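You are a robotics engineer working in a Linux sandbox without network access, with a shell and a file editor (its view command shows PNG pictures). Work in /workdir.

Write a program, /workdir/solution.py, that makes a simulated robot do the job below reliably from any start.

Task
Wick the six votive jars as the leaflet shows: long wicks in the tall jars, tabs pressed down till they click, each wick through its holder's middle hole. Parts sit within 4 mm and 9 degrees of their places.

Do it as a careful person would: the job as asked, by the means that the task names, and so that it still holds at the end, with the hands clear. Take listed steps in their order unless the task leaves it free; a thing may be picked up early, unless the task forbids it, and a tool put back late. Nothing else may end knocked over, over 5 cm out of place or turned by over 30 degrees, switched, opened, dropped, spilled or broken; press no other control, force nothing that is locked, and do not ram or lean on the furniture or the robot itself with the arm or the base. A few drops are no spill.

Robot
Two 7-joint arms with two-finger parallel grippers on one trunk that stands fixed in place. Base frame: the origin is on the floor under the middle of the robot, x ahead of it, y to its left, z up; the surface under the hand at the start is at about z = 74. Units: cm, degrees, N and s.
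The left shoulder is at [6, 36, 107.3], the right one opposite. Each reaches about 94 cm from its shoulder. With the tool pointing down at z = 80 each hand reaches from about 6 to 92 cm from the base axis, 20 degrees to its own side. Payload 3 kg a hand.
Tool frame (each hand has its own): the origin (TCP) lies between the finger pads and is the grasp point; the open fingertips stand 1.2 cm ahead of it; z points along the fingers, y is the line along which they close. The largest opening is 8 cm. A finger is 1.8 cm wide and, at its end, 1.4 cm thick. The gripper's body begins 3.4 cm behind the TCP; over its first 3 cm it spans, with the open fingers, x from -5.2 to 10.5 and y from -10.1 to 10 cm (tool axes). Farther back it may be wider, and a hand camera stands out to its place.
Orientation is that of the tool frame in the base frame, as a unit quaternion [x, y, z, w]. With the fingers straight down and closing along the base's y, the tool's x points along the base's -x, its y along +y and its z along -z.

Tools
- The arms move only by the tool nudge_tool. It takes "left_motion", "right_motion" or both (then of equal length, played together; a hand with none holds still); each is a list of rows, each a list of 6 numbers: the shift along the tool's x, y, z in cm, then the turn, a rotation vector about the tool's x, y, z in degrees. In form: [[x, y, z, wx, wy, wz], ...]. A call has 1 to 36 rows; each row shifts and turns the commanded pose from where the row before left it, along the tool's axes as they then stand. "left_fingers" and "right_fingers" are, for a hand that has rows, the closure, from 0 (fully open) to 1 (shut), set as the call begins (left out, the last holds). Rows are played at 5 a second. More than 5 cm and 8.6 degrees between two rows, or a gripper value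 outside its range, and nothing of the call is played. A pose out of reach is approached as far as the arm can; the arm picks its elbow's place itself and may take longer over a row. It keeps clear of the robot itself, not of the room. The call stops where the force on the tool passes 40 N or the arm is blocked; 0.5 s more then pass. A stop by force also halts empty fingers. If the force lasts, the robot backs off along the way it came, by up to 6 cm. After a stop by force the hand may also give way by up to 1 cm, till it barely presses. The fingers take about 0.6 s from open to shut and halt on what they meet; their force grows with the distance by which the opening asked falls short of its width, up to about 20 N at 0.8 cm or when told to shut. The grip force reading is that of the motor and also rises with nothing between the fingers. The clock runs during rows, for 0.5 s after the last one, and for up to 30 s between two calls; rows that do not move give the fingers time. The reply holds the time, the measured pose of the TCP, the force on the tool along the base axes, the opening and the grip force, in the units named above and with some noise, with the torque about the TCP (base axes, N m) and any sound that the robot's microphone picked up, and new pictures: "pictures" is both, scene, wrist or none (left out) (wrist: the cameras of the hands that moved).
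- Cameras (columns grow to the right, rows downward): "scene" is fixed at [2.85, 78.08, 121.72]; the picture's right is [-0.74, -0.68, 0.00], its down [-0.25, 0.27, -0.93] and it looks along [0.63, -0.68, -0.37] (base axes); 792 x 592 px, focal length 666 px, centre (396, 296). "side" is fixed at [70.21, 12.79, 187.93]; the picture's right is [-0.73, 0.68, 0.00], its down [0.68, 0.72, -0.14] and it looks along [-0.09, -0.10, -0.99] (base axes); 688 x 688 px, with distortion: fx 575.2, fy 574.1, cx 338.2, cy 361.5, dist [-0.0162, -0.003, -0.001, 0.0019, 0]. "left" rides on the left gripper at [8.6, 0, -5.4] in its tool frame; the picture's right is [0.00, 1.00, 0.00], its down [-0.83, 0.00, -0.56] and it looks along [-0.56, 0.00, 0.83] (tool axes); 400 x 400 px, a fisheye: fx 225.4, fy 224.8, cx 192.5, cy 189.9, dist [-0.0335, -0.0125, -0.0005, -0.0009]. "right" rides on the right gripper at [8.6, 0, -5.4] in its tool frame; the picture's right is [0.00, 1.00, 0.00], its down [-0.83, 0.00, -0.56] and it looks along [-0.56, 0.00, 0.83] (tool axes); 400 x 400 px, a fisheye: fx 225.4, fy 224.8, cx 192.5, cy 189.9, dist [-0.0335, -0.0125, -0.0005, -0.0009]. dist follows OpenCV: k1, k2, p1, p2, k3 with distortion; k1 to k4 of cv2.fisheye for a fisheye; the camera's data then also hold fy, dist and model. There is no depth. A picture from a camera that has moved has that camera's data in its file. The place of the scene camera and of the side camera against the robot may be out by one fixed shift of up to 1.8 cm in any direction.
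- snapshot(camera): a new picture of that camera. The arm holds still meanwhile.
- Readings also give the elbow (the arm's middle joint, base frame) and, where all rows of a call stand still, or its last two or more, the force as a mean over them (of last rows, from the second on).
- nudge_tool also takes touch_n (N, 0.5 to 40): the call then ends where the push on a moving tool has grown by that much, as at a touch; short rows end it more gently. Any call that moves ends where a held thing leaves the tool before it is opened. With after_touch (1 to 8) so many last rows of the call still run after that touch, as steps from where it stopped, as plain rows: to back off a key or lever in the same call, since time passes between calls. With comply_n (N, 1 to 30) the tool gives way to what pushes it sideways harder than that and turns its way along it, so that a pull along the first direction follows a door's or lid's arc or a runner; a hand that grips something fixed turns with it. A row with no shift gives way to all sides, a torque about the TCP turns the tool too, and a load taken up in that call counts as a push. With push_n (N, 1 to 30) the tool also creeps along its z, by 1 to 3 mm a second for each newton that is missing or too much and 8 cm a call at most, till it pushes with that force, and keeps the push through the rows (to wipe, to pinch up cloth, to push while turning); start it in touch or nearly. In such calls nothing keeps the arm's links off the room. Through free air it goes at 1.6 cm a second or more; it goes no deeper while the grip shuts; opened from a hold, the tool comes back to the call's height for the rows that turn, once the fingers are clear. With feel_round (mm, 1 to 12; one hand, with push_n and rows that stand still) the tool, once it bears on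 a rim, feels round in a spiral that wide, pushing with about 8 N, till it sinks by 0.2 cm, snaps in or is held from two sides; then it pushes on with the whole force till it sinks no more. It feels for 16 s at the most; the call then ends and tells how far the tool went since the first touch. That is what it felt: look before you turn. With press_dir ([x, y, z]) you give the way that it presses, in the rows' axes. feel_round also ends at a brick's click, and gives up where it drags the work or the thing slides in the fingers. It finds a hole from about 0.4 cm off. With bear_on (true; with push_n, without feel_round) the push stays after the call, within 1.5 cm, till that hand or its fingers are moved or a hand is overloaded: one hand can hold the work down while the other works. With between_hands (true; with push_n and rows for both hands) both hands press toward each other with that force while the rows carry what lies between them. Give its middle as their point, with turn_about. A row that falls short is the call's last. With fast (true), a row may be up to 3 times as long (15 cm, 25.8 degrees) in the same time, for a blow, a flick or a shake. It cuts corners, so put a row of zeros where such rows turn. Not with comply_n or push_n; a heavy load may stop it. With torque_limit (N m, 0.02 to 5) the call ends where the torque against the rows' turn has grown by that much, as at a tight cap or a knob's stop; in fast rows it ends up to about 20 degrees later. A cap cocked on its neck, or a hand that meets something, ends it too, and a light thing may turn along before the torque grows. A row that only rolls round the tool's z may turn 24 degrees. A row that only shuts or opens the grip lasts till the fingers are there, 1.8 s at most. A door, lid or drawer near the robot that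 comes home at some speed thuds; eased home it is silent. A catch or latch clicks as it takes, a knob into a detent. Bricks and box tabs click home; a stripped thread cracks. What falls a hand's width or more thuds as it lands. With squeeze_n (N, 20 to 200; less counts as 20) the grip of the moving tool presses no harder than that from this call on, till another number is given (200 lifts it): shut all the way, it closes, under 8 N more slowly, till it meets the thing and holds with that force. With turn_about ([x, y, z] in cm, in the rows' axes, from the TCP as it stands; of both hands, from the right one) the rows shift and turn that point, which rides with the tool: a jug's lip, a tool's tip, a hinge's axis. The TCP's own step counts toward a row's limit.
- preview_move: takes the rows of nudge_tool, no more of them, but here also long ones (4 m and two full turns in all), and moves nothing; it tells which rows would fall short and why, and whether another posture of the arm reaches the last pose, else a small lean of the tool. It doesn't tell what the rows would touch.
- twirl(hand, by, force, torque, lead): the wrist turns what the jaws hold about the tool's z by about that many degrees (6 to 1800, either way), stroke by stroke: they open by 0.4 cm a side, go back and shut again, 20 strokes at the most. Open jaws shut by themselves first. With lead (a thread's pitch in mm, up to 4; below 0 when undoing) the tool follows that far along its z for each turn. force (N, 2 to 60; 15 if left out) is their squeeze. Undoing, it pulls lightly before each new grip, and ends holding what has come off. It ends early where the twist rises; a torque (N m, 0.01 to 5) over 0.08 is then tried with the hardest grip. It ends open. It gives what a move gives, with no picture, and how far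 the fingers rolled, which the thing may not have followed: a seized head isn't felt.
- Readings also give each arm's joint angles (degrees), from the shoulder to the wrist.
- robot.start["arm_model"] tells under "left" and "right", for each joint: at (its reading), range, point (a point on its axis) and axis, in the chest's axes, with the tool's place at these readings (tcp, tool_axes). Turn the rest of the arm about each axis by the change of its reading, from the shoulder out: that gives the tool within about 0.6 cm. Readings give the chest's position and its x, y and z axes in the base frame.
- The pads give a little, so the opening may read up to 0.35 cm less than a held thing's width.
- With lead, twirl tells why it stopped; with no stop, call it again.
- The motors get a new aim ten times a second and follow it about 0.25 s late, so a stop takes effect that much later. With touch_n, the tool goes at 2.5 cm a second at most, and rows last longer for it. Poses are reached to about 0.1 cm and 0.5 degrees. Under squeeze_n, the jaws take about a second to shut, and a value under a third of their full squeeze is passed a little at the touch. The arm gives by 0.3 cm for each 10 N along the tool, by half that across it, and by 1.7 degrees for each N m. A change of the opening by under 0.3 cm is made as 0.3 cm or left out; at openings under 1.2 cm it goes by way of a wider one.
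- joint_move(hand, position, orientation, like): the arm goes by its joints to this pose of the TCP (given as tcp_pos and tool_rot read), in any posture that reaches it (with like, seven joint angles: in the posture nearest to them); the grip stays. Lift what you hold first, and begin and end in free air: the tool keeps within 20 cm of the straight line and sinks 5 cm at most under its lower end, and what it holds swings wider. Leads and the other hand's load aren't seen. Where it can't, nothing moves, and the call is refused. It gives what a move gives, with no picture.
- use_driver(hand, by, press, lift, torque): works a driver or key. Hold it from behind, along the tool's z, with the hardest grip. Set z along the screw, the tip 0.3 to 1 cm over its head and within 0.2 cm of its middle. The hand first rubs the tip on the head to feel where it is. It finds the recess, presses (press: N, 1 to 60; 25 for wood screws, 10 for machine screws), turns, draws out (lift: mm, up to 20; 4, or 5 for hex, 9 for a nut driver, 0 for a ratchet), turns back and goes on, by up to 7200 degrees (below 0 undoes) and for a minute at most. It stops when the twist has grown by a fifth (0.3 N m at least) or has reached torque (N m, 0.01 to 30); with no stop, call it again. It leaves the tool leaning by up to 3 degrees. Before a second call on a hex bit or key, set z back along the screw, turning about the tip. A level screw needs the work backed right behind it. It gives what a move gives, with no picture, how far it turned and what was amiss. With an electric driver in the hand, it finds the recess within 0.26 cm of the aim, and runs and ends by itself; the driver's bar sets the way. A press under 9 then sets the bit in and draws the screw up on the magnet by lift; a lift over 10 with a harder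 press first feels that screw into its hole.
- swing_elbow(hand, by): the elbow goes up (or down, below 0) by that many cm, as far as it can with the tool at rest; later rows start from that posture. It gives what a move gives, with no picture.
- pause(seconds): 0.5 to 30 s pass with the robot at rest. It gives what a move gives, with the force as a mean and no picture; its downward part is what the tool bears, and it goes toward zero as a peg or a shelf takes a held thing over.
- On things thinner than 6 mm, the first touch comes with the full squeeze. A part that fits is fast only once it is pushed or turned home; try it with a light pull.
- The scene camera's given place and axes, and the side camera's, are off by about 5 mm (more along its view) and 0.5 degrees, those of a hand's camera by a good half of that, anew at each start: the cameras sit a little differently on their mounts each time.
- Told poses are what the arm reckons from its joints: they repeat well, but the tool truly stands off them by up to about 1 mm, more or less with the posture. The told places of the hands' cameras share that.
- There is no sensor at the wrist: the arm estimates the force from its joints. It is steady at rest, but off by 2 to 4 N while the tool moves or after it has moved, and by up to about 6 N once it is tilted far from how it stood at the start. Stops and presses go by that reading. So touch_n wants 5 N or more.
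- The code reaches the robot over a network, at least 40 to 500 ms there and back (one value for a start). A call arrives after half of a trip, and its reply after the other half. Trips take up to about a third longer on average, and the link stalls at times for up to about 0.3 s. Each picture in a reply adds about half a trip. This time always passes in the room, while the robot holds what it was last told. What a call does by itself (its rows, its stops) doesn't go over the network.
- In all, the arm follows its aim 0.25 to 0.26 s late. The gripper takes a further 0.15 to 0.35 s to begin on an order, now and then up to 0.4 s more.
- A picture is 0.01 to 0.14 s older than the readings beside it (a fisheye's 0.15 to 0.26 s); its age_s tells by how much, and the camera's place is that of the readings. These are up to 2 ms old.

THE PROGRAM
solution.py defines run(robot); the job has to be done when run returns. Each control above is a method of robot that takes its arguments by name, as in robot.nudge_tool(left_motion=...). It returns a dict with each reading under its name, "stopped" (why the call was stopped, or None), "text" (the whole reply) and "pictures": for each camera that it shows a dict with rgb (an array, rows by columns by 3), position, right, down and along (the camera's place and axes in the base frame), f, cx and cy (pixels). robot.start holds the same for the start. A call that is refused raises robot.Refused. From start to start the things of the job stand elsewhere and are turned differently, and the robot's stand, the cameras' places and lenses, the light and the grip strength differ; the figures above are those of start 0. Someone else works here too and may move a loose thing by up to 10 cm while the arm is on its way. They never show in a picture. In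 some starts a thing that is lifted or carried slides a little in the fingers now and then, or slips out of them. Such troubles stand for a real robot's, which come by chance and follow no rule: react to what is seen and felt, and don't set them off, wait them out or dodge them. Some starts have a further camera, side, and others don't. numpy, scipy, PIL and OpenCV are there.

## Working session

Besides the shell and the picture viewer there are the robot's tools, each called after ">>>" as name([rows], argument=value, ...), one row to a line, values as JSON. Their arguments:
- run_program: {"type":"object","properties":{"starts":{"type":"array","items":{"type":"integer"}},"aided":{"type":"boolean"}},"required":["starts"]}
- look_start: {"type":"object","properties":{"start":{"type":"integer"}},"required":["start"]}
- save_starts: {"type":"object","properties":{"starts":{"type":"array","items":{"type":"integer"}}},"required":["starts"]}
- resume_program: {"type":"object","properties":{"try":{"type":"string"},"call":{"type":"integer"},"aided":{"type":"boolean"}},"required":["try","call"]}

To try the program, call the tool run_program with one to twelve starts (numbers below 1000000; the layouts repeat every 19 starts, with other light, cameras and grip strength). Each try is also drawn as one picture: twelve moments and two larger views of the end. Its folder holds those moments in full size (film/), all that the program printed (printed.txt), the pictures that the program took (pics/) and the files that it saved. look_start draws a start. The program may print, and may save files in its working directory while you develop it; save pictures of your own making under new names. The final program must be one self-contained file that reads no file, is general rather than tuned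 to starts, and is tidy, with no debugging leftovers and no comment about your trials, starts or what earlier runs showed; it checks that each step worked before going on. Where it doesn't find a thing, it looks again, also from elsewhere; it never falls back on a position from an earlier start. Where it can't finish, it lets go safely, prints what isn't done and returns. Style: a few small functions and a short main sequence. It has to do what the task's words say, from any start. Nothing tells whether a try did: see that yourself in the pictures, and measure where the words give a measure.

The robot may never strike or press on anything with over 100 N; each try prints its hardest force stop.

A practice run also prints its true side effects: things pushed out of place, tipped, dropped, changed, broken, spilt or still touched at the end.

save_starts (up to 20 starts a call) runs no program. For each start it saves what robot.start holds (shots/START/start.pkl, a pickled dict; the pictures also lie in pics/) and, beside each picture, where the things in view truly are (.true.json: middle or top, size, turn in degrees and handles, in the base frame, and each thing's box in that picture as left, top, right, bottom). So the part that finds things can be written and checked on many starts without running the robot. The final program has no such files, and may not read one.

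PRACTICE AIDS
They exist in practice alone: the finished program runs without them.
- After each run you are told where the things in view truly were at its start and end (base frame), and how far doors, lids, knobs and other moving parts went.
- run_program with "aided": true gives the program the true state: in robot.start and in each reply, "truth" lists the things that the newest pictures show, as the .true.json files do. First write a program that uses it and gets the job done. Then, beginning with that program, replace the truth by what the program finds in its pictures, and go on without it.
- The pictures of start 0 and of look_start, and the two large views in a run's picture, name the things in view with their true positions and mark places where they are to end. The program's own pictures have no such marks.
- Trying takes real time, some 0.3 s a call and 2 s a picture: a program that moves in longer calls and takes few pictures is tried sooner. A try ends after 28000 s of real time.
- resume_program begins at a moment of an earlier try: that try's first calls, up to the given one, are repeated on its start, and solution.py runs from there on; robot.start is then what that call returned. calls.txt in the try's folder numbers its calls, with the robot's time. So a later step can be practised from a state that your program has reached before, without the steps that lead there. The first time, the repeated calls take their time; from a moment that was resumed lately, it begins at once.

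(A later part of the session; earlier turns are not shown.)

>>> run_program(starts=[1,2,3,4,5,6,7,8,9,10,11,12], aided=true)

```text
start 1: the program ran to its end; ended at 814 s after 396 calls; force stops 0; side effects: none; picture: runs/009_start1/film.png
truly, at the start (base frame, cm): pouring board middle [48.3, 23.7, 75.1], turned 6.0 degrees; tall votive jar middle [52.4, 55.3, 77.9], turned 172.0 degrees; small wick holder middle [34.7, 4.9, 76.5], turned 24.0 degrees; tall votive jar middle [57.2, 66.8, 77.9], turned -52.0 degrees; small wick holder middle [36.4, 0.9, 76.5], turned 24.0 degrees; tall votive jar middle [36.1, 57.7, 77.9], turned 144.0 degrees; small wick holder middle [38.1, -3.0, 76.5], turned 24.0 degrees; short votive jar middle [60.8, 49.0, 76.7], turned 83.0 degrees; small wick holder middle [39.9, -6.9, 76.5], turned 24.0 degrees; short votive jar middle [34.4, 43.9, 76.7], turned 174.0 degrees; small wick holder middle [41.6, -10.9, 76.5], turned 24.0 degrees; short votive jar middle [40.6, 75.1, 76.7], turned -126.0 degrees; small wick holder middle [43.3, -14.8, 76.5], turned 24.0 degrees; long wick middle [59.2, -1.1, 79.7], turned 123.0 degrees; long wick middle [61.3, -4.4, 79.7], turned 123.0 degrees; long wick middle [63.5, -7.8, 79.7], turned 123.0 degrees
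truly, at the end (base frame, cm): pouring board middle [48.3, 23.7, 75.1], turned 6.0 degrees; tall votive jar middle [38.8, 17.6, 78.9], turned 127.0 degrees; small wick holder middle [38.9, 17.7, 82.5], turned -83.0 degrees; tall votive jar middle [58.7, 19.8, 78.9], turned -96.0 degrees; small wick holder middle [49.0, 18.7, 82.5], turned -81.0 degrees; tall votive jar middle [48.8, 18.7, 78.9], turned 102.0 degrees; small wick holder middle [58.8, 19.9, 82.5], turned -83.0 degrees; short votive jar middle [47.6, 28.6, 77.7], turned 8.0 degrees; small wick holder middle [37.8, 27.5, 80.1], turned -83.0 degrees; short votive jar middle [37.8, 27.5, 77.7], turned 115.0 degrees; small wick holder middle [47.8, 28.6, 80.1], turned -84.0 degrees; short votive jar middle [57.6, 29.6, 77.7], turned -126.0 degrees; small wick holder middle [57.7, 29.5, 80.1], turned -84.0 degrees; long wick middle [38.8, 17.6, 80.5], turned 124.0 degrees; long wick middle [48.8, 18.7, 80.5], turned 126.0 degrees; long wick middle [58.7, 19.8, 80.5], turned 138.0 degrees
VERDICT 0 bad; calls 396 clock 814

start 2: the program ran to its end; ended at 667 s after 361 calls; force stops 0; side effects: none; picture: runs/009_start2/film.png
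truly, at the start (base frame, cm): pouring board middle [51.0, 23.4, 75.1], turned -83.0 degrees; tall votive jar middle [51.8, 50.5, 77.9], turned 111.0 degrees; small wick holder middle [40.5, 2.8, 76.5], turned 8.0 degrees; tall votive jar middle [67.3, 64.4, 77.9], turned 137.0 degrees; small wick holder middle [41.1, -1.4, 76.5], turned 8.0 degrees; tall votive jar middle [42.0, 69.0, 77.9], turned 11.0 degrees; small wick holder middle [41.7, -5.7, 76.5], turned 8.0 degrees; short votive jar middle [66.6, 53.6, 76.7], turned -3.0 degrees; small wick holder middle [42.4, -9.9, 76.5], turned 8.0 degrees; short votive jar middle [54.4, 67.1, 76.7], turned -31.0 degrees; small wick holder middle [43.0, -14.2, 76.5], turned 8.0 degrees; short votive jar middle [40.4, 47.2, 76.7], turned 168.0 degrees; small wick holder middle [43.6, -18.4, 76.5], turned 8.0 degrees; long wick middle [61.7, -1.6, 79.7], turned 72.0 degrees; long wick middle [60.4, -5.4, 79.7], turned 72.0 degrees; long wick middle [59.2, -9.2, 79.7], turned 72.0 degrees
truly, at the end (base frame, cm): pouring board middle [51.0, 23.4, 75.1], turned -83.0 degrees; tall votive jar middle [57.1, 14.2, 78.9], turned 83.0 degrees; small wick holder middle [57.2, 14.3, 82.5], turned 8.0 degrees; tall votive jar middle [55.9, 24.1, 78.9], turned 108.0 degrees; small wick holder middle [55.9, 24.1, 82.5], turned 6.0 degrees; tall votive jar middle [54.7, 34.1, 78.9], turned -36.0 degrees; small wick holder middle [54.6, 34.2, 82.5], turned 6.0 degrees; short votive jar middle [46.0, 22.8, 77.7], turned -34.0 degrees; small wick holder middle [47.1, 13.0, 80.1], turned 7.0 degrees; short votive jar middle [44.7, 32.7, 77.7], turned -60.0 degrees; small wick holder middle [46.0, 22.8, 80.1], turned 7.0 degrees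; short votive jar middle [47.2, 12.9, 77.7], turned 138.0 degrees; small wick holder middle [44.9, 32.7, 80.1], turned 7.0 degrees; long wick middle [57.1, 14.2, 80.5], turned 79.0 degrees; long wick middle [55.9, 24.1, 80.5], turned 93.0 degrees; long wick middle [54.7, 34.1, 80.5], turned 116.0 degrees
VERDICT 0 bad; calls 361 clock 667

start 3: the program ran to its end; ended at 3555 s after 17925 calls; force stops 0; side effects: none; picture: runs/009_start3/film.png
truly, at the start (base frame, cm): pouring board middle [63.3, 19.9, 75.1], turned 81.0 degrees; tall votive jar middle [70.3, 54.5, 77.9], turned 154.0 degrees; small wick holder middle [57.6, -0.9, 76.5], turned 11.0 degrees; tall votive jar middle [80.2, 49.6, 77.9], turned 173.0 degrees; small wick holder middle [58.4, -5.1, 76.5], turned 11.0 degrees; tall votive jar middle [87.0, 59.8, 77.9], turned -74.0 degrees; small wick holder middle [59.2, -9.4, 76.5], turned 11.0 degrees; short votive jar middle [57.9, 45.1, 76.7], turned 74.0 degrees; small wick holder middle [60.0, -13.6, 76.5], turned 11.0 degrees; short votive jar middle [54.8, 69.9, 76.7], turned 169.0 degrees; small wick holder middle [60.8, -17.8, 76.5], turned 11.0 degrees; short votive jar middle [68.5, 42.2, 76.7], turned 165.0 degrees; small wick holder middle [61.5, -22.1, 76.5], turned 11.0 degrees; long wick middle [80.6, -3.3, 79.7], turned 100.0 degrees; long wick middle [81.3, -7.3, 79.7], turned 100.0 degrees; long wick middle [81.9, -11.2, 79.7], turned 100.0 degrees
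truly, at the end (base frame, cm): pouring board middle [63.3, 19.9, 75.1], turned 81.0 degrees; tall votive jar middle [68.3, 19.2, 78.9], turned 124.0 degrees; small wick holder middle [66.8, 9.2, 82.5], turned -9.0 degrees; tall votive jar middle [66.7, 9.2, 78.9], turned 143.0 degrees; small wick holder middle [68.3, 19.1, 82.5], turned -10.0 degrees; tall votive jar middle [69.9, 29.0, 78.9], turned -89.0 degrees; small wick holder middle [58.4, 20.8, 80.1], turned -10.0 degrees; short votive jar middle [58.4, 20.7, 77.7], turned 43.0 degrees; small wick holder middle [60.0, -13.6, 76.5], turned 11.0 degrees; short votive jar middle [59.9, 30.6, 77.7], turned 138.0 degrees; small wick holder middle [60.8, -17.8, 76.5], turned 11.0 degrees; short votive jar middle [56.8, 10.8, 77.7], turned 164.0 degrees; small wick holder middle [61.5, -22.1, 76.5], turned 11.0 degrees; long wick middle [66.7, 9.2, 80.5], turned 100.0 degrees; long wick middle [68.3, 19.2, 80.5], turned 115.0 degrees; long wick middle [81.9, -11.2, 79.7], turned 100.0 degrees
Not done: no long wick can be taken
Setback: a part slipped out of the fingers
Not done: no holder can be taken
Not done: no holder can be taken
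VERDICT 4 bad; calls 17925 clock 3555

start 4: the program ran to its end; ended at 684 s after 358 calls; force stops 0; side effects: pour holder is still touched; picture: runs/009_start4/film.png
truly, at the start (base frame, cm): pouring board middle [64.1, 10.8, 75.1], turned -109.0 degrees; tall votive jar middle [70.0, 39.3, 77.9], turned 157.0 degrees; small wick holder middle [60.9, -13.0, 76.5], turned 18.0 degrees; tall votive jar middle [54.9, 52.9, 77.9], turned 115.0 degrees; small wick holder middle [62.2, -17.1, 76.5], turned 18.0 degrees; tall votive jar middle [72.2, 52.0, 77.9], turned 8.0 degrees; small wick holder middle [63.5, -21.2, 76.5], turned 18.0 degrees; short votive jar middle [81.8, 44.0, 76.7], turned 97.0 degrees; small wick holder middle [64.8, -25.3, 76.5], turned 18.0 degrees; short votive jar middle [83.5, 30.8, 76.7], turned 90.0 degrees; small wick holder middle [66.1, -29.4, 76.5], turned 18.0 degrees; short votive jar middle [57.2, 41.5, 76.7], turned -93.0 degrees; small wick holder middle [67.4, -33.5, 76.5], turned 18.0 degrees; long wick middle [78.9, -11.8, 79.7], turned 89.0 degrees; long wick middle [78.8, -15.8, 79.7], turned 89.0 degrees; long wick middle [78.8, -19.8, 79.7], turned 89.0 degrees
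truly, at the end (base frame, cm): pouring board middle [64.1, 10.8, 75.1], turned -109.0 degrees; tall votive jar middle [65.5, -0.3, 78.9], turned 127.0 degrees; small wick holder middle [65.5, -0.3, 82.5], turned -19.0 degrees; tall votive jar middle [72.0, 18.6, 78.9], turned 86.0 degrees; small wick holder middle [68.9, 9.0, 82.5], turned -19.0 degrees; tall votive jar middle [68.8, 9.1, 78.9], turned -21.0 degrees; small wick holder middle [38.9, -61.9, 105.1], turned 179.0 degrees; short votive jar middle [62.6, 21.8, 77.7], turned 82.0 degrees; small wick holder middle [64.8, -25.3, 76.5], turned 18.0 degrees; short votive jar middle [59.4, 12.3, 77.7], turned 74.0 degrees; small wick holder middle [66.1, -29.4, 76.5], turned 18.0 degrees; short votive jar middle [56.1, 2.9, 77.7], turned -123.0 degrees; small wick holder middle [67.4, -33.5, 76.5], turned 18.0 degrees; long wick middle [65.5, -0.3, 80.5], turned 102.0 degrees; long wick middle [68.8, 9.1, 80.5], turned 101.0 degrees; long wick middle [72.0, 18.6, 80.5], turned 98.0 degrees
Setback: a long wick isn't where it was
Setback: the arm was stopped on its way
Not done: there is no room to put down a holder
Not done: there is no room to put down a holder
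Not done: there is no room to put down a holder
Not done: there is no room to put down a holder
VERDICT 4 bad; calls 358 clock 684

start 5: the program ran to its end; ended at 658 s after 422 calls; force stops 0; side effects: pour holder is still touched; picture: runs/009_start5/film.png
truly, at the start (base frame, cm): pouring board middle [53.9, 14.7, 75.1], turned 167.0 degrees; tall votive jar middle [62.6, 32.7, 77.9], turned 93.0 degrees; small wick holder middle [50.7, -10.8, 76.5], turned 4.0 degrees; tall votive jar middle [44.0, 66.2, 77.9], turned 17.0 degrees; small wick holder middle [51.0, -15.1, 76.5], turned 4.0 degrees; tall votive jar middle [45.8, 55.4, 77.9], turned -170.0 degrees; small wick holder middle [51.3, -19.4, 76.5], turned 4.0 degrees; short votive jar middle [47.2, 36.6, 76.7], turned 149.0 degrees; small wick holder middle [51.6, -23.7, 76.5], turned 4.0 degrees; short votive jar middle [64.0, 53.0, 76.7], turned 79.0 degrees; small wick holder middle [51.9, -27.9, 76.5], turned 4.0 degrees; short votive jar middle [54.8, 48.1, 76.7], turned -155.0 degrees; small wick holder middle [52.2, -32.2, 76.5], turned 4.0 degrees; long wick middle [63.0, -8.0, 79.7], turned 86.0 degrees; long wick middle [62.7, -12.0, 79.7], turned 86.0 degrees; long wick middle [62.5, -16.0, 79.7], turned 86.0 degrees
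truly, at the end (base frame, cm): pouring board middle [53.9, 14.7, 75.1], turned 167.0 degrees; tall votive jar middle [43.0, 12.0, 78.9], turned 64.0 degrees; small wick holder middle [42.9, 12.1, 82.5], turned 78.0 degrees; tall votive jar middle [62.5, 7.7, 78.9], turned -44.0 degrees; small wick holder middle [52.7, 10.0, 82.5], turned 77.0 degrees; tall votive jar middle [52.8, 9.8, 78.9], turned 130.0 degrees; small wick holder middle [62.4, 7.6, 82.5], turned 77.0 degrees; short votive jar middle [45.2, 21.8, 77.7], turned 88.0 degrees; small wick holder middle [45.1, 21.8, 80.1], turned 77.0 degrees; short votive jar middle [64.7, 17.3, 77.7], turned 95.0 degrees; small wick holder middle [54.8, 19.7, 80.1], turned 78.0 degrees; short votive jar middle [54.9, 19.6, 77.7], turned -138.0 degrees; small wick holder middle [38.0, -61.9, 104.9], turned 0.0 degrees; long wick middle [43.0, 12.0, 80.5], turned 80.0 degrees; long wick middle [52.8, 9.8, 80.5], turned 99.0 degrees; long wick middle [62.5, 7.7, 80.5], turned 97.0 degrees
Setback: the arm was stopped on its way
Not done: there is no room to put down a holder
VERDICT 1 bad; calls 422 clock 658

start 6: the program ran to its end; ended at 655 s after 381 calls; force stops 0; side effects: none; picture: runs/009_start6/film.png
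truly, at the start (base frame, cm): pouring board middle [51.3, 13.6, 75.1], turned -98.0 degrees; tall votive jar middle [51.3, 36.6, 77.9], turned 35.0 degrees; small wick holder middle [36.2, -6.6, 76.5], turned -1.0 degrees; tall votive jar middle [62.4, 55.0, 77.9], turned -156.0 degrees; small wick holder middle [36.1, -10.9, 76.5], turned -1.0 degrees; tall votive jar middle [58.5, 67.3, 77.9], turned 169.0 degrees; small wick holder middle [36.0, -15.2, 76.5], turned -1.0 degrees; short votive jar middle [40.4, 46.8, 76.7], turned -60.0 degrees; small wick holder middle [36.0, -19.5, 76.5], turned -1.0 degrees; short votive jar middle [33.9, 26.3, 76.7], turned -107.0 degrees; small wick holder middle [35.9, -23.8, 76.5], turned -1.0 degrees; short votive jar middle [48.9, 57.5, 76.7], turned -138.0 degrees; small wick holder middle [35.9, -28.1, 76.5], turned -1.0 degrees; long wick middle [47.0, -7.1, 79.7], turned 97.0 degrees; long wick middle [47.5, -11.0, 79.7], turned 97.0 degrees; long wick middle [48.0, -15.0, 79.7], turned 97.0 degrees
truly, at the end (base frame, cm): pouring board middle [51.3, 13.6, 75.1], turned -98.0 degrees; tall votive jar middle [54.8, 2.9, 78.9], turned 5.0 degrees; small wick holder middle [54.8, 2.9, 82.5], turned -8.0 degrees; tall votive jar middle [56.2, 12.9, 78.9], turned 160.0 degrees; small wick holder middle [56.3, 12.8, 82.5], turned -8.0 degrees; tall votive jar middle [57.6, 22.9, 78.9], turned 124.0 degrees; small wick holder middle [57.6, 22.9, 82.5], turned -8.0 degrees; short votive jar middle [46.3, 14.3, 77.7], turned -104.0 degrees; small wick holder middle [44.8, 4.5, 80.1], turned -8.0 degrees; short votive jar middle [44.8, 4.5, 77.7], turned -121.0 degrees; small wick holder middle [46.3, 14.3, 80.1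], turned -8.0 degrees; short votive jar middle [47.7, 24.2, 77.7], turned 176.0 degrees; small wick holder middle [47.7, 24.2, 80.1], turned -9.0 degrees; long wick middle [54.8, 2.9, 80.5], turned 114.0 degrees; long wick middle [56.2, 12.9, 80.5], turned 116.0 degrees; long wick middle [57.6, 22.9, 80.5], turned 133.0 degrees
Setback: the fingers didn't get hold of a short jar
VERDICT 0 bad; calls 381 clock 655

start 7: the program crashed; ended at 50 s after 21 calls; force stops 0; side effects: none; picture: runs/009_start7/film.png
truly, at the start (base frame, cm): pouring board middle [58.7, 11.8, 75.1], turned -12.0 degrees; tall votive jar middle [44.4, 47.9, 77.9], turned -49.0 degrees; small wick holder middle [47.9, -8.5, 76.5], turned 26.0 degrees; tall votive jar middle [84.0, 36.8, 77.9], turned -16.0 degrees; small wick holder middle [49.8, -12.4, 76.5], turned 26.0 degrees; tall votive jar middle [67.8, 47.3, 77.9], turned -8.0 degrees; small wick holder middle [51.6, -16.3, 76.5], turned 26.0 degrees; short votive jar middle [60.0, 33.6, 76.7], turned -27.0 degrees; small wick holder middle [53.5, -20.2, 76.5], turned 26.0 degrees; short votive jar middle [42.9, 60.9, 76.7], turned -8.0 degrees; small wick holder middle [55.3, -24.0, 76.5], turned 26.0 degrees; short votive jar middle [55.8, 48.1, 76.7], turned -102.0 degrees; small wick holder middle [57.2, -27.9, 76.5], turned 26.0 degrees; long wick middle [72.7, -9.4, 79.7], turned 78.0 degrees; long wick middle [71.8, -13.3, 79.7], turned 78.0 degrees; long wick middle [71.0, -17.2, 79.7], turned 78.0 degrees
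truly, at the end (base frame, cm): pouring board middle [58.7, 11.8, 75.1], turned -12.0 degrees; tall votive jar middle [44.4, 47.9, 77.9], turned -49.0 degrees; small wick holder middle [47.9, -8.5, 76.5], turned 26.0 degrees; tall votive jar middle [84.0, 36.8, 77.9], turned -16.0 degrees; small wick holder middle [49.8, -12.4, 76.5], turned 26.0 degrees; tall votive jar middle [67.8, 47.3, 77.9], turned -8.0 degrees; small wick holder middle [51.6, -16.3, 76.5], turned 26.0 degrees; short votive jar middle [60.0, 33.6, 76.7], turned -27.0 degrees; small wick holder middle [53.5, -20.2, 76.5], turned 26.0 degrees; short votive jar middle [42.9, 60.9, 76.7], turned -8.0 degrees; small wick holder middle [55.3, -24.0, 76.5], turned 26.0 degrees; short votive jar middle [55.8, 48.1, 76.7], turned -102.0 degrees; small wick holder middle [57.2, -27.9, 76.5], turned 26.0 degrees; long wick middle [72.7, -9.4, 79.7], turned 78.0 degrees; long wick middle [71.8, -13.3, 79.7], turned 78.0 degrees; long wick middle [71.0, -17.2, 79.7], turned 78.0 degrees
VERDICT 15 bad; calls 21 clock 50
Traceback (most recent call last):
  File "solution.py", line 1407, in run
    _run(_Proxy(robot))
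    ~~~~^^^^^^^^^^^^^^^
  File "solution.py", line 1301, in run
    survey(arms, scene)
    ~~~~~~^^^^^^^^^^^^^
  File "solution.py", line 984, in survey
    arm.travel([x, y, 104, 0, -20], 8)
    ~~~~~~~~~~^^^^^^^^^^^^^^^^^^^^^^^^
  File "solution.py", line 792, in travel
    raise Setback("the arm was stopped on its way")
<run_path>.Setback: the arm was stopped on its way

start 8: the program ran to its end; ended at 4967 s after 3033 calls; force stops 1, the hardest at 40 N; side effects: pour wick is still touched; picture: runs/009_start8/film.png
truly, at the start (base frame, cm): pouring board middle [55.7, 21.4, 75.1], turned -92.0 degrees; tall votive jar middle [39.0, 18.5, 77.9], turned -20.0 degrees; small wick holder middle [47.3, 1.4, 76.5], turned -13.0 degrees; tall votive jar middle [56.9, 45.9, 77.9], turned 111.0 degrees; small wick holder middle [46.3, -2.7, 76.5], turned -13.0 degrees; tall votive jar middle [73.5, 61.7, 77.9], turned -52.0 degrees; small wick holder middle [45.3, -6.9, 76.5], turned -13.0 degrees; short votive jar middle [50.9, 57.8, 76.7], turned 65.0 degrees; small wick holder middle [44.3, -11.1, 76.5], turned -13.0 degrees; short votive jar middle [40.7, 42.5, 76.7], turned 48.0 degrees; small wick holder middle [43.3, -15.3, 76.5], turned -13.0 degrees; short votive jar middle [40.3, 58.1, 76.7], turned 174.0 degrees; small wick holder middle [42.3, -19.5, 76.5], turned -13.0 degrees; long wick middle [64.2, -6.9, 79.7], turned 76.0 degrees; long wick middle [63.3, -10.8, 79.7], turned 76.0 degrees; long wick middle [62.3, -14.7, 79.7], turned 76.0 degrees
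truly, at the end (base frame, cm): pouring board middle [56.2, 16.5, 75.1], turned -89.0 degrees; tall votive jar middle [77.7, -19.8, 76.8], turned -80.0 degrees; small wick holder middle [47.1, -1.0, 76.5], turned -13.0 degrees; tall votive jar middle [61.2, 16.7, 78.9], turned 86.0 degrees; small wick holder middle [46.1, -5.1, 76.5], turned -13.0 degrees; tall votive jar middle [60.9, 26.6, 78.9], turned -63.0 degrees; small wick holder middle [45.2, -9.1, 76.5], turned -13.0 degrees; short votive jar middle [51.3, 16.3, 77.7], turned 27.0 degrees; small wick holder middle [44.2, -13.3, 76.5], turned -13.0 degrees; short votive jar middle [51.4, 6.4, 77.7], turned 18.0 degrees; small wick holder middle [43.2, -17.6, 76.5], turned -14.0 degrees; short votive jar middle [50.1, 22.2, 78.9], turned 134.0 degrees; small wick holder middle [42.2, -21.7, 76.5], turned -16.0 degrees; long wick middle [60.0, 48.0, 78.7], turned 127.0 degrees; long wick middle [46.0, 50.0, 78.7], turned 126.0 degrees; long wick middle [53.9, 60.0, 78.7], turned 143.0 degrees
't get hold of a short jar
Setback: the fingers didn't get hold of a short jar
Setback: the fingers didn't get hold of a short jar
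Setback: the fingers didn't get hold of a short jar
Setback: the fingers didn't get hold of a short jar
Setback: the fingers didn't get hold of a short jar
Setback: the fingers didn't get hold of a short jar
Setback: the fingers didn't get hold of a short jar
Setback: the fingers didn't get hold of a short jar
Setback: the fingers didn't get hold of a short jar
Setback: the fingers didn't get hold of a short jar
Not done: a short jar couldn't be fitted
Setback: a wick's tab didn't click
Setback: a wick's tab didn't click
Setback: a wick's tab didn't click
Setback: a wick's tab didn't click
Setback: a wick's tab didn't click
Setback: a wick's tab didn't click
Setback: a wick's tab didn't click
Setback: a wick's tab didn't click
Setback: a wick's tab didn't click
Setback: a wick's tab didn't click
Setback: a wick's tab didn't click
Setback: a wick's tab didn't click
Not done: a long wick couldn't be fitted
Setback: a wick's tab didn't click
Setback: a wick's tab didn't click
Setback: a wick's tab didn't click
Setback: a wick's tab didn't click
Setback: a wick's tab didn't click
Setback: a wick's tab didn't click
Setback: a wick's tab didn't click
Setback: a wick's tab didn't click
Setback: a wick's tab didn't click
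Setback: a wick's tab didn't click
Setback: a wick's tab didn't click
Setback: a wick's tab didn't click
Not done: a long wick couldn't be fitted
Setback: a wick's tab didn't click
Setback: a wick's tab didn't click
Setback: a wick's tab didn't click
Setback: a wick's tab didn't click
Setback: a wick's tab didn't click
Setback: a wick's tab didn't click
Setback: a wick's tab didn't click
Setback: a wick's tab didn't click
Setback: a wick's tab didn't click
Setback: a wick's tab didn't click
Setback: a wick's tab didn't click
Setback: a wick's tab didn't click
Not done: a long wick couldn't be fitted
Setback: a wick's tab didn't click
Setback: the arm was stopped on its way
Setback: a wick's tab didn't click
Setback: the fingers didn't get hold of a short wick
Setback: a wick's tab didn't click
Setback: a short wick isn't where it was
Setback: a wick's tab didn't click
Setback: a wick's tab didn't click
Setback: a wick's tab didn't click
Setback: a wick's tab didn't click
Setback: a wick's tab didn't click
Setback: a wick's tab didn't click
Not done: a short wick couldn't be fitted
VERDICT 11 bad; calls 3033 clock 4967

start 9: the program ran to its end; ended at 694 s after 470 calls; force stops 0; side effects: none; picture: runs/009_start9/film.png
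truly, at the start (base frame, cm): pouring board middle [57.8, 23.4, 75.1], turned -163.0 degrees; tall votive jar middle [42.7, 43.8, 77.9], turned 176.0 degrees; small wick holder middle [48.7, -2.0, 76.5], turned 27.0 degrees; tall votive jar middle [72.9, 46.4, 77.9], turned 102.0 degrees; small wick holder middle [50.7, -5.8, 76.5], turned 27.0 degrees; tall votive jar middle [53.4, 50.2, 77.9], turned 25.0 degrees; small wick holder middle [52.6, -9.7, 76.5], turned 27.0 degrees; short votive jar middle [45.0, 52.2, 76.7], turned -87.0 degrees; small wick holder middle [54.6, -13.5, 76.5], turned 27.0 degrees; short votive jar middle [46.5, 64.4, 76.7], turned -47.0 degrees; small wick holder middle [56.5, -17.3, 76.5], turned 27.0 degrees; short votive jar middle [67.8, 75.5, 76.7], turned -142.0 degrees; small wick holder middle [58.5, -21.2, 76.5], turned 27.0 degrees; long wick middle [68.7, 4.2, 79.7], turned 107.0 degrees; long wick middle [69.9, 0.4, 79.7], turned 107.0 degrees; long wick middle [71.0, -3.5, 79.7], turned 107.0 degrees
truly, at the end (base frame, cm): pouring board middle [57.8, 23.4, 75.1], turned -163.0 degrees; tall votive jar middle [49.6, 15.6, 78.9], turned 131.0 degrees; small wick holder middle [49.5, 15.5, 82.5], turned -73.0 degrees; tall votive jar middle [59.2, 18.5, 78.9], turned 85.0 degrees; small wick holder middle [59.2, 18.3, 82.5], turned -74.0 degrees; tall votive jar middle [68.7, 21.4, 78.9], turned -5.0 degrees; small wick holder middle [68.7, 21.3, 82.5], turned -73.0 degrees; short votive jar middle [46.7, 25.2, 77.7], turned -131.0 degrees; small wick holder middle [46.7, 25.1, 80.1], turned -74.0 degrees; short votive jar middle [56.4, 28.2, 77.7], turned -107.0 degrees; small wick holder middle [65.7, 30.9,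 80.1], turned -72.0 degrees; short votive jar middle [65.8, 31.0, 77.7], turned 159.0 degrees; small wick holder middle [58.5, -21.2, 76.5], turned 27.0 degrees; long wick middle [49.6, 15.6, 80.5], turned 110.0 degrees; long wick middle [59.2, 18.5, 80.5], turned 121.0 degrees; long wick middle [68.7, 21.4, 80.5], turned 122.0 degrees
Not done: no holder can be taken
VERDICT 1 bad; calls 470 clock 694

start 10: the program crashed; ended at 46 s after 19 calls; force stops 0; side effects: none; picture: runs/009_start10/film.png
truly, at the start (base frame, cm): pouring board middle [61.9, 16.6, 75.1], turned -3.0 degrees; tall votive jar middle [72.9, 33.0, 77.9], turned -152.0 degrees; small wick holder middle [62.2, -5.2, 76.5], turned -20.0 degrees; tall votive jar middle [75.9, 58.4, 77.9], turned -64.0 degrees; small wick holder middle [60.8, -9.3, 76.5], turned -20.0 degrees; tall votive jar middle [78.2, 70.2, 77.9], turned -129.0 degrees; small wick holder middle [59.3, -13.3, 76.5], turned -20.0 degrees; short votive jar middle [53.3, 38.9, 76.7], turned 21.0 degrees; small wick holder middle [57.8, -17.4, 76.5], turned -20.0 degrees; short votive jar middle [62.1, 54.7, 76.7], turned 42.0 degrees; small wick holder middle [56.3, -21.4, 76.5], turned -20.0 degrees; short votive jar middle [52.5, 67.6, 76.7], turned 143.0 degrees; small wick holder middle [54.9, -25.5, 76.5], turned -20.0 degrees; long wick middle [78.6, -4.1, 79.7], turned 86.0 degrees; long wick middle [78.3, -8.1, 79.7], turned 86.0 degrees; long wick middle [78.1, -12.0, 79.7], turned 86.0 degrees
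truly, at the end (base frame, cm): pouring board middle [61.9, 16.6, 75.1], turned -3.0 degrees; tall votive jar middle [72.9, 33.0, 77.9], turned -152.0 degrees; small wick holder middle [62.2, -5.2, 76.5], turned -20.0 degrees; tall votive jar middle [75.9, 58.4, 77.9], turned -64.0 degrees; small wick holder middle [60.8, -9.3, 76.5], turned -20.0 degrees; tall votive jar middle [78.2, 70.2, 77.9], turned -129.0 degrees; small wick holder middle [59.3, -13.3, 76.5], turned -20.0 degrees; short votive jar middle [53.3, 38.9, 76.7], turned 21.0 degrees; small wick holder middle [57.8, -17.4, 76.5], turned -20.0 degrees; short votive jar middle [62.1, 54.7, 76.7], turned 42.0 degrees; small wick holder middle [56.3, -21.4, 76.5], turned -20.0 degrees; short votive jar middle [52.5, 67.6, 76.7], turned 143.0 degrees; small wick holder middle [54.9, -25.5, 76.5], turned -20.0 degrees; long wick middle [78.6, -4.1, 79.7], turned 86.0 degrees; long wick middle [78.3, -8.1, 79.7], turned 86.0 degrees; long wick middle [78.1, -12.0, 79.7], turned 86.0 degrees
VERDICT 15 bad; calls 19 clock 46
Traceback (most recent call last):
  File "solution.py", line 1407, in run
    _run(_Proxy(robot))
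    ~~~~^^^^^^^^^^^^^^^
  File "solution.py", line 1301, in run
    survey(arms, scene)
    ~~~~~~^^^^^^^^^^^^^
  File "solution.py", line 984, in survey
    arm.travel([x, y, 104, 0, -20], 8)
    ~~~~~~~~~~^^^^^^^^^^^^^^^^^^^^^^^^
  File "solution.py", line 792, in travel
    raise Setback("the arm was stopped on its way")
<run_path>.Setback: the arm was stopped on its way

start 11: the program ran to its end; ended at 3836 s after 11941 calls; force stops 0; side effects: none; picture: runs/009_start11/film.png
truly, at the start (base frame, cm): pouring board middle [58.9, 19.7, 75.1], turned -94.0 degrees; tall votive jar middle [47.2, 43.7, 77.9], turned 159.0 degrees; small wick holder middle [51.1, -1.8, 76.5], turned -3.0 degrees; tall votive jar middle [78.7, 53.0, 77.9], turned -56.0 degrees; small wick holder middle [50.9, -6.0, 76.5], turned -3.0 degrees; tall votive jar middle [49.2, 66.6, 77.9], turned -46.0 degrees; small wick holder middle [50.6, -10.3, 76.5], turned -3.0 degrees; short votive jar middle [73.1, 63.2, 76.7], turned 21.0 degrees; small wick holder middle [50.3, -14.6, 76.5], turned -3.0 degrees; short votive jar middle [61.6, 68.0, 76.7], turned -123.0 degrees; small wick holder middle [50.1, -18.9, 76.5], turned -3.0 degrees; short votive jar middle [55.5, 53.5, 76.7], turned 32.0 degrees; small wick holder middle [49.8, -23.2, 76.5], turned -3.0 degrees; long wick middle [70.5, -6.8, 79.7], turned 79.0 degrees; long wick middle [69.7, -10.8, 79.7], turned 79.0 degrees; long wick middle [68.9, -14.7, 79.7], turned 79.0 degrees
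truly, at the end (base frame, cm): pouring board middle [58.9, 19.7, 75.1], turned -94.0 degrees; tall votive jar middle [63.1, 9.4, 78.9], turned 115.0 degrees; small wick holder middle [63.1, 9.6, 82.5], turned -4.0 degrees; tall votive jar middle [63.8, 19.4, 78.9], turned -87.0 degrees; small wick holder middle [63.9, 19.4, 82.5], turned -5.0 degrees; tall votive jar middle [64.7, 29.4, 78.9], turned -76.0 degrees; small wick holder middle [52.9, 10.3, 80.1], turned -4.0 degrees; short votive jar middle [53.8, 20.0, 77.7], turned -5.0 degrees; small wick holder middle [53.7, 20.0, 80.1], turned -5.0 degrees; short votive jar middle [54.6, 30.0, 77.7], turned -152.0 degrees; small wick holder middle [54.6, 30.2, 80.1], turned -4.0 degrees; short votive jar middle [53.1, 10.2, 77.7], turned -14.0 degrees; small wick holder middle [49.8, -23.2, 76.5], turned -3.0 degrees; long wick middle [63.1, 9.4, 80.5], turned 86.0 degrees; long wick middle [63.8, 19.4, 80.5], turned 94.0 degrees; long wick middle [64.7, 29.4, 80.5], turned 94.0 degrees
Not done: no holder can be taken
VERDICT 1 bad; calls 11941 clock 3836

start 12: the program ran to its end; ended at 769 s after 610 calls; force stops 0; side effects: none; picture: runs/009_start12/film.png
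truly, at the start (base frame, cm): pouring board middle [62.9, 26.0, 75.1], turned 5.0 degrees; tall votive jar middle [74.6, 44.4, 77.9], turned 101.0 degrees; small wick holder middle [58.7, 7.2, 76.5], turned -17.0 degrees; tall votive jar middle [65.2, 54.5, 77.9], turned -16.0 degrees; small wick holder middle [57.5, 3.1, 76.5], turned -17.0 degrees; tall votive jar middle [59.1, 67.4, 77.9], turned 1.0 degrees; small wick holder middle [56.2, -1.1, 76.5], turned -17.0 degrees; short votive jar middle [62.4, 75.5, 76.7], turned 76.0 degrees; small wick holder middle [55.0, -5.2, 76.5], turned -17.0 degrees; short votive jar middle [74.8, 66.7, 76.7], turned 72.0 degrees; small wick holder middle [53.7, -9.3, 76.5], turned -17.0 degrees; short votive jar middle [51.7, 77.5, 76.7], turned 41.0 degrees; small wick holder middle [52.5, -13.4, 76.5], turned -17.0 degrees; long wick middle [74.7, 6.0, 79.7], turned 86.0 degrees; long wick middle [74.4, 2.0, 79.7], turned 86.0 degrees; long wick middle [74.1, -2.0, 79.7], turned 86.0 degrees
truly, at the end (base frame, cm): pouring board middle [62.9, 26.0, 75.1], turned 5.0 degrees; tall votive jar middle [53.3, 20.0, 78.9], turned 88.0 degrees; small wick holder middle [53.3, 19.9, 82.5], turned -85.0 degrees; tall votive jar middle [63.3, 21.0, 78.9], turned -45.0 degrees; small wick holder middle [63.3, 20.9, 82.5], turned -84.0 degrees; tall votive jar middle [73.3, 21.9, 78.9], turned -46.0 degrees; small wick holder middle [73.3, 21.8, 82.5], turned -86.0 degrees; short votive jar middle [62.4, 30.9, 77.7], turned 92.0 degrees; small wick holder middle [72.3, 31.9, 80.1], turned -84.0 degrees; short votive jar middle [52.4, 30.0, 77.7], turned 13.0 degrees; small wick holder middle [53.7, -9.3, 76.5], turned -17.0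 degrees; short votive jar middle [72.3, 31.8, 77.7], turned 41.0 degrees; small wick holder middle [52.5, -13.4, 76.5], turned -17.0 degrees; long wick middle [53.3, 20.0, 80.5], turned 93.0 degrees; long wick middle [63.3, 21.0, 80.5], turned 102.0 degrees; long wick middle [73.3, 21.9, 80.5], turned 100.0 degrees
Not done: no holder can be taken
Not done: no holder can be taken
VERDICT 2 bad; calls 610 clock 769
```

```bash
cd /workdir; wc -l dev/p?.py; for s in 7 10 4 5; do echo "== $s"; grep -n -B3 -A1 -E "SETBACK|Traceback" runs/009_start$s/log.txt | cut -c1-420 | head -24; done; grep -h "real" runs/009_start*/log.txt
```

```text
  448 dev/p1.py
  491 dev/p2.py
  372 dev/p3.py
 1311 total
== 7
13-      <short jar [43.07 60.74 76.7 ] y0 l0 s0.56 | err [ 0.17 -0.16  0.  ]>
14-  36.3 #17    shot 6 right [ 62. -35. 104.   0. -20.] survey
15-  40.8 #19    shot 7 right [ 48.  -5. 104.   0. -20.] survey
16:  50.1 #21 Traceback (most recent call last):
17-  File "solution.py", line 1407, in run
== 10
13-      <tall jar [72.93 32.74 77.9 ] y0 l0 s0.50 | err [ 0.03 -0.26 -0.  ]>
14-  32.0 #15    shot 6 right [ 62. -35. 104.   0. -20.] survey
15-  36.2 #17    shot 7 right [ 48.  -5. 104.   0. -20.] survey
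16:  45.5 #19 Traceback (most recent call last):
17-  File "solution.py", line 1407, in run
== 4
143- 345.9 #183 PICK right <long wick [ 78.87 -19.73  79.75] y0 l0 s0.66 | err [0.07 0.07 0.05]> (0, 0, -0.7) [ 78.63 -19.79  84.59  15.    30.  ] gap 2.41 cost 1.9
144- 350.9 #185    shot 42 right [ 78.63 -19.79  89.63  15.    30.  ] pick
145- 350.9 #185    confirm <long wick [ 78.87 -19.73  79.75] y0 l0 s0.66 | err [0.07 0.07 0.05]> -> None
146: 350.9 #185 SETBACK a long wick isn't where it was
147- 350.9 #185 SEARCH long wick [ 78.87 -19.73  79.75] [([65.5, -0.3, 80.5], 102.0, 0), ([68.8, 9.1, 80.5], 101.0, 0), ([78.8, -19.8, 79.7], 89.0, 0)]
--
274- 658.5 #350    lower left -0.06 [0.6 1.8 0.4] 
275- 660.3 #351    got 1.29 <holder [ 63.5  -21.1   76.45] y-162 l0 s0.86 | err [ 0.    0.   -0.05] dy0>
276- 666.6 #354    shot 79 right [ 70.67  15.37  89.   161.28 -52.17] thread_holder
277: 668.1 #355 SETBACK the arm was stopped on its way
278- 683.5 #358 VERDICT [('small wick holder', [38.9, -61.9, 105.1], np.float64(67.12), 179.0, 52), ('small wick holder', [64.8, -25.3, 76.5], np.float64(25.03), 18.0, 0), ('small wick holder', [66.1, -29.4, 76.5], np.float64(29.12), 18.0, 0), ('small wick holder', [67.4, -33.5, 76.5], np.float64(33.27), 18.0, 0)]
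== 5
296- 633.4 #414    lower left -0.06 [ 0.8  0.7 -0.6] 
297- 635.2 #415    got 1.35 <holder [ 52.25 -32.2   76.45] y-176 l0 s0.81 | err [ 0.05 -0.   -0.05] dy0>
298- 642.4 #418    shot 75 right [61.18 18.06 86.32 76.98 -0.01] thread_holder
299: 644.0 #419 SETBACK the arm was stopped on its way
300- 657.5 #422 VERDICT [('small wick holder', [38.0, -61.9, 104.9], np.float64(73.23), 0.0, 0)]
 814.0 #396 real 1023 cpu 37
  45.5 #19 real 58 cpu 7
3835.7 #11941 real 16457 cpu 169
 768.7 #610 real 1212 cpu 248
 666.7 #361 real 889 cpu 36
3555.0 #17925 real 22687 cpu 259
 683.5 #358 real 868 cpu 56
 657.5 #422 real 904 cpu 37
 654.9 #381 real 853 cpu 54
  50.1 #21 real 66 cpu 7
4967.4 #3033 real 6185 cpu 555
 694.1 #470 real 992 cpu 115
```

```bash
cd /workdir; grep -n -v -E "preview short" runs/009_start8/log.txt | cut -c1-250 | sed -n '1,75p' | grep -v "<holder"
```

```text
1:   2.6 #2    shot 0 left [ 70.    18.   104.22   0.   -20.  ] survey
2:   6.7 #4    shot 1 left [ 72.    52.   104.02   0.   -20.  ] survey
3:   9.8 #6    shot 2 left [ 55.  60. 104.  -0. -20.] survey
4:  13.7 #8    shot 3 left [ 48.  30. 104.   0. -20.] survey
5:  20.3 #11    shot 4 right [ 70.  -20.  104.6   0.  -20. ] survey
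6:  23.2 #13    shot 5 right [ 55.   -20.   104.11   0.   -20.  ] survey
7:  23.2 #13 map True 
8:      <board [55.38 21.51 75.1 ] y88 l0 s0.62 | err [-0.32  0.11  0.  ] dy0> 
9:      <short jar [40.32 42.48 76.7 ] y0 l0 s0.57 | err [-0.38 -0.02  0.  ]> 
10:      <tall jar [38.77 18.67 77.9 ] y0 l0 s0.53 | err [-0.23  0.17 -0.  ]> 
11:      <short jar [50.6  57.88 76.7 ] y0 l0 s0.53 | err [-0.3   0.08  0.  ]> 
12:      <tall jar [73.03 61.65 77.9 ] y0 l0 s0.51 | err [-0.47 -0.05 -0.  ]> 
13:      <short jar [39.92 57.95 76.7 ] y0 l0 s0.51 | err [-0.38 -0.15  0.  ]> 
14:      <tall jar [56.48 46.2  77.9 ] y0 l0 s0.51 | err [-0.42  0.3  -0.  ]>
15:  34.6 #15    shot 6 right [ 43.36 -15.12  87.15 -61.32   0.  ] take_stock/calibrate_camera/look_at
16:  41.1 #17    shot 7 right [ 43.2  -15.65  84.94  28.68   0.  ] take_stock/calibrate_camera/look_at
17:  47.5 #19    shot 8 right [ 43.74 -15.81  84.75 118.68   0.  ] take_stock/calibrate_camera/look_at
18:  51.1 #22    shot 9 right [ 42.9  -14.27  94.03 118.68 -25.  ] take_stock/calibrate_camera/look_at
19:  51.1 #22 calibrate True 4 [-0.36 -0.14 -0.16] [-0.18 -0.2  -0.09]
20:  62.9 #24    shot 10 right [ 57.34 -14.79  94.45 -20.8    0.  ] take_stock/look_at
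21:  69.0 #26    shot 11 right [ 59.41 -20.73  94.45  59.2    0.  ] take_stock/look_at
22:  88.0 #31    shot 12 left [  46.48   -2.47   85.7  -133.95    0.  ] take_stock/calibrate_camera/look_at
23:  94.4 #33    shot 13 left [ 45.93  -2.48  84.82 -43.95   0.  ] take_stock/calibrate_camera/look_at
24: 100.9 #35    shot 14 left [45.94 -3.04 84.74 46.05  0.  ] take_stock/calibrate_camera/look_at
25: 104.6 #38    shot 15 left [ 47.15  -1.78  94.03  46.05 -25.  ] take_stock/calibrate_camera/look_at
26: 104.6 #38 calibrate True 4 [-0.17  0.12 -0.14] [ 0.15 -0.02 -0.07]
27: 113.8 #40    shot 16 left [ 56.11  20.18  92.47 -61.35 -25.  ] take_stock/look_at
28: 120.2 #42    shot 17 left [ 56.71  22.24  92.36  28.65 -25.  ] take_stock/look_at
29: 120.2 #42 stock 
30:      <board [55.54 21.41 75.1 ] y88 l0 s0.66 | err [-0.16  0.01  0.  ] dy0> 
31:      <short jar [40.32 42.48 76.7 ] y0 l0 s0.57 | err [-0.38 -0.02  0.  ]> 
32:      <tall jar [38.77 18.67 77.9 ] y0 l0 s0.53 | err [-0.23  0.17 -0.  ]> 
33:      <short jar [50.6  57.88 76.7 ] y0 l0 s0.53 | err [-0.3   0.08  0.  ]> 
34:      <tall jar [73.03 61.65 77.9 ] y0 l0 s0.51 | err [-0.47 -0.05 -0.  ]> 
35:      <short jar [39.92 57.95 76.7 ] y0 l0 s0.51 | err [-0.38 -0.15  0.  ]> 
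36:      <tall jar [56.48 46.2  77.9 ] y0 l0 s0.51 | err [-0.42  0.3  -0.  ]> 
37:      <short wick [ 59.56 -26.37  78.55] y0 l0 s0.66> 
38:      <short wick [ 60.48 -22.47  78.55] y0 l0 s0.68> 
39:      <short wick [ 61.36 -18.56  78.55] y0 l0 s0.64> 
40:      <long wick [ 62.27 -14.69  79.75] y0 l0 s0.70 | err [-0.03  0.01  0.05]> 
41:      <long wick [ 63.2  -10.8   79.75] y0 l0 s0.67 | err [-0.1  -0.    0.05]> 
42:      <long wick [64.07 -6.88 79.75] y0 l0 s0.64 | err [-0.13  0.02  0.05]> 
49: 120.2 #43 PICK left <tall jar [38.77 18.67 77.9 ] y0 l0 s0.53 | err [-0.23  0.17 -0.  ]> (0, 0, -0.8) [ 38.77  18.67  81.   -30.     0.  ] gap 8.0 cost 0.0
50: 126.5 #45    shot 18 left [ 38.77  18.67  86.85 -30.     0.  ] pick
51: 126.5 #45    confirm <tall jar [38.77 18.67 77.9 ] y0 l0 s0.53 | err [-0.23  0.17 -0.  ]> -> <tall jar [38.81 18.54 77.9 ] y0 l0 s0.57 | err [-0.19  0.04 -0.  ]>
52: 130.0 #48    lower left 0.06 [-0.7  1.4  1.8] 
53: 131.8 #49    got 5.7 <tall jar [38.81 18.53 77.9 ] y0 l0 s0.57 | err [-0.09  0.13 -0.  ]>
54: 136.3 #52    shot 19 left [ 60.22  11.28  85.27 -30.     0.33] seat_jar
55: 136.3 #52    load <tall jar [60.2  11.3  82.03] y0 l0 s0.57 | err [-0.1   0.1   0.03]> -> <tall jar [60.2  11.3  82.03] y0 l0 s0.57 | err [-0.1   0.1   0.03]>
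56: 139.0 #54    lower left 0.03 [1.4 1.  2.5] <tall jar [60.29 11.28 78.93] y0 l0 s0.57 | err [-0.11  0.08  0.03]>
57: 143.6 #58    shot 20 left [ 60.27  11.29  87.1  -29.66   0.41] seat_jar/release
58: 143.6 #58    confirm <tall jar [60.23 11.26 78.9 ] y0 l0 s0.00 | err [-0.17  0.06 -0.  ]> -> <tall jar [60.26 11.27 78.9 ] y0 l0 s0.62 | err [-0.14  0.07 -0.  ]>
59: 143.6 #58 DONE seat_jar <tall jar [60.26 11.27 78.9 ] y0 l0 s0.62 | err [-0.14  0.07 -0.  ]>
60: 143.6 #59 PICK left <tall jar [56.48 46.2  77.9 ] y0 l0 s0.51 | err [-0.42  0.3  -0.  ]> (0, 0, -0.8) [56.48 46.2  81.   15.    0.  ] gap 8.0 cost 0.0
61: 149.2 #61    shot 21 left [56.48 46.2  86.09 15.    0.  ] pick
62: 149.2 #61    confirm <tall jar [56.48 46.2  77.9 ] y0 l0 s0.51 | err [-0.42  0.3  -0.  ]> -> <tall jar [56.73 45.94 77.9 ] y0 l0 s0.74 | err [-0.17  0.04 -0.  ]>
63: 151.8 #63    lower left -0.04 [0.6 2.8 1.3] 
64: 153.8 #64    got 5.74 <tall jar [56.72 45.97 77.9 ] y0 l0 s0.74 | err [-0.18 -0.03 -0.  ]>
65: 158.5 #67    shot 22 left [ 60.62  21.23  85.16 -15.     0.  ] seat_jar
66: 158.5 #67    load <tall jar [60.47 21.26 82.09] y-30 l0 s0.74 | err [-0.13  0.06 -0.01]> -> <tall jar [60.47 21.26 82.09] y-30 l0 s0.74 | err [-0.13  0.06 -0.01]>
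67: 161.3 #69    lower left 0.02 [-0.2  0.9  0.9] <tall jar [60.57 21.26 78.92] y-30 l0 s0.74 | err [-0.13  0.06  0.02]>
68: 165.9 #73    shot 23 left [ 60.64  21.24  86.98 -15.06   0.11] seat_jar/release
69: 165.9 #73    confirm <tall jar [60.54 21.25 78.9 ] y0 l0 s0.00 | err [-0.16  0.05 -0.  ]> -> <tall jar [60.56 21.22 78.9 ] y0 l0 s0.59 | err [-0.14  0.02 -0.  ]>
70: 165.9 #73 DONE seat_jar <tall jar [60.56 21.22 78.9 ] y0 l0 s0.59 | err [-0.14  0.02 -0.  ]>
71: 165.9 #74 PICK left <tall jar [73.03 61.65 77.9 ] y0 l0 s0.51 | err [-0.47 -0.05 -0.  ]> (0, 0, -0.8) [73.03 61.65 81.   15.    0.  ] gap 8.0 cost 0.1
72: 171.6 #76    shot 24 left [73.03 61.65 86.07 15.    0.  ] pick
73: 171.6 #76    confirm <tall jar [73.03 61.65 77.9 ] y0 l0 s0.51 | err [-0.07  9.75 -0.  ]> -> None
74: 171.6 #76 SETBACK a tall jar isn't where it was
75: 171.6 #76 SEARCH tall jar [73.03 61.65 77.9 ] [([60.4, 11.2, 78.9], -20.0, 0), ([60.7, 21.2, 78.9], 82.0, 0), ([73.1, 51.9, 77.9], -53.0, 0)]
```

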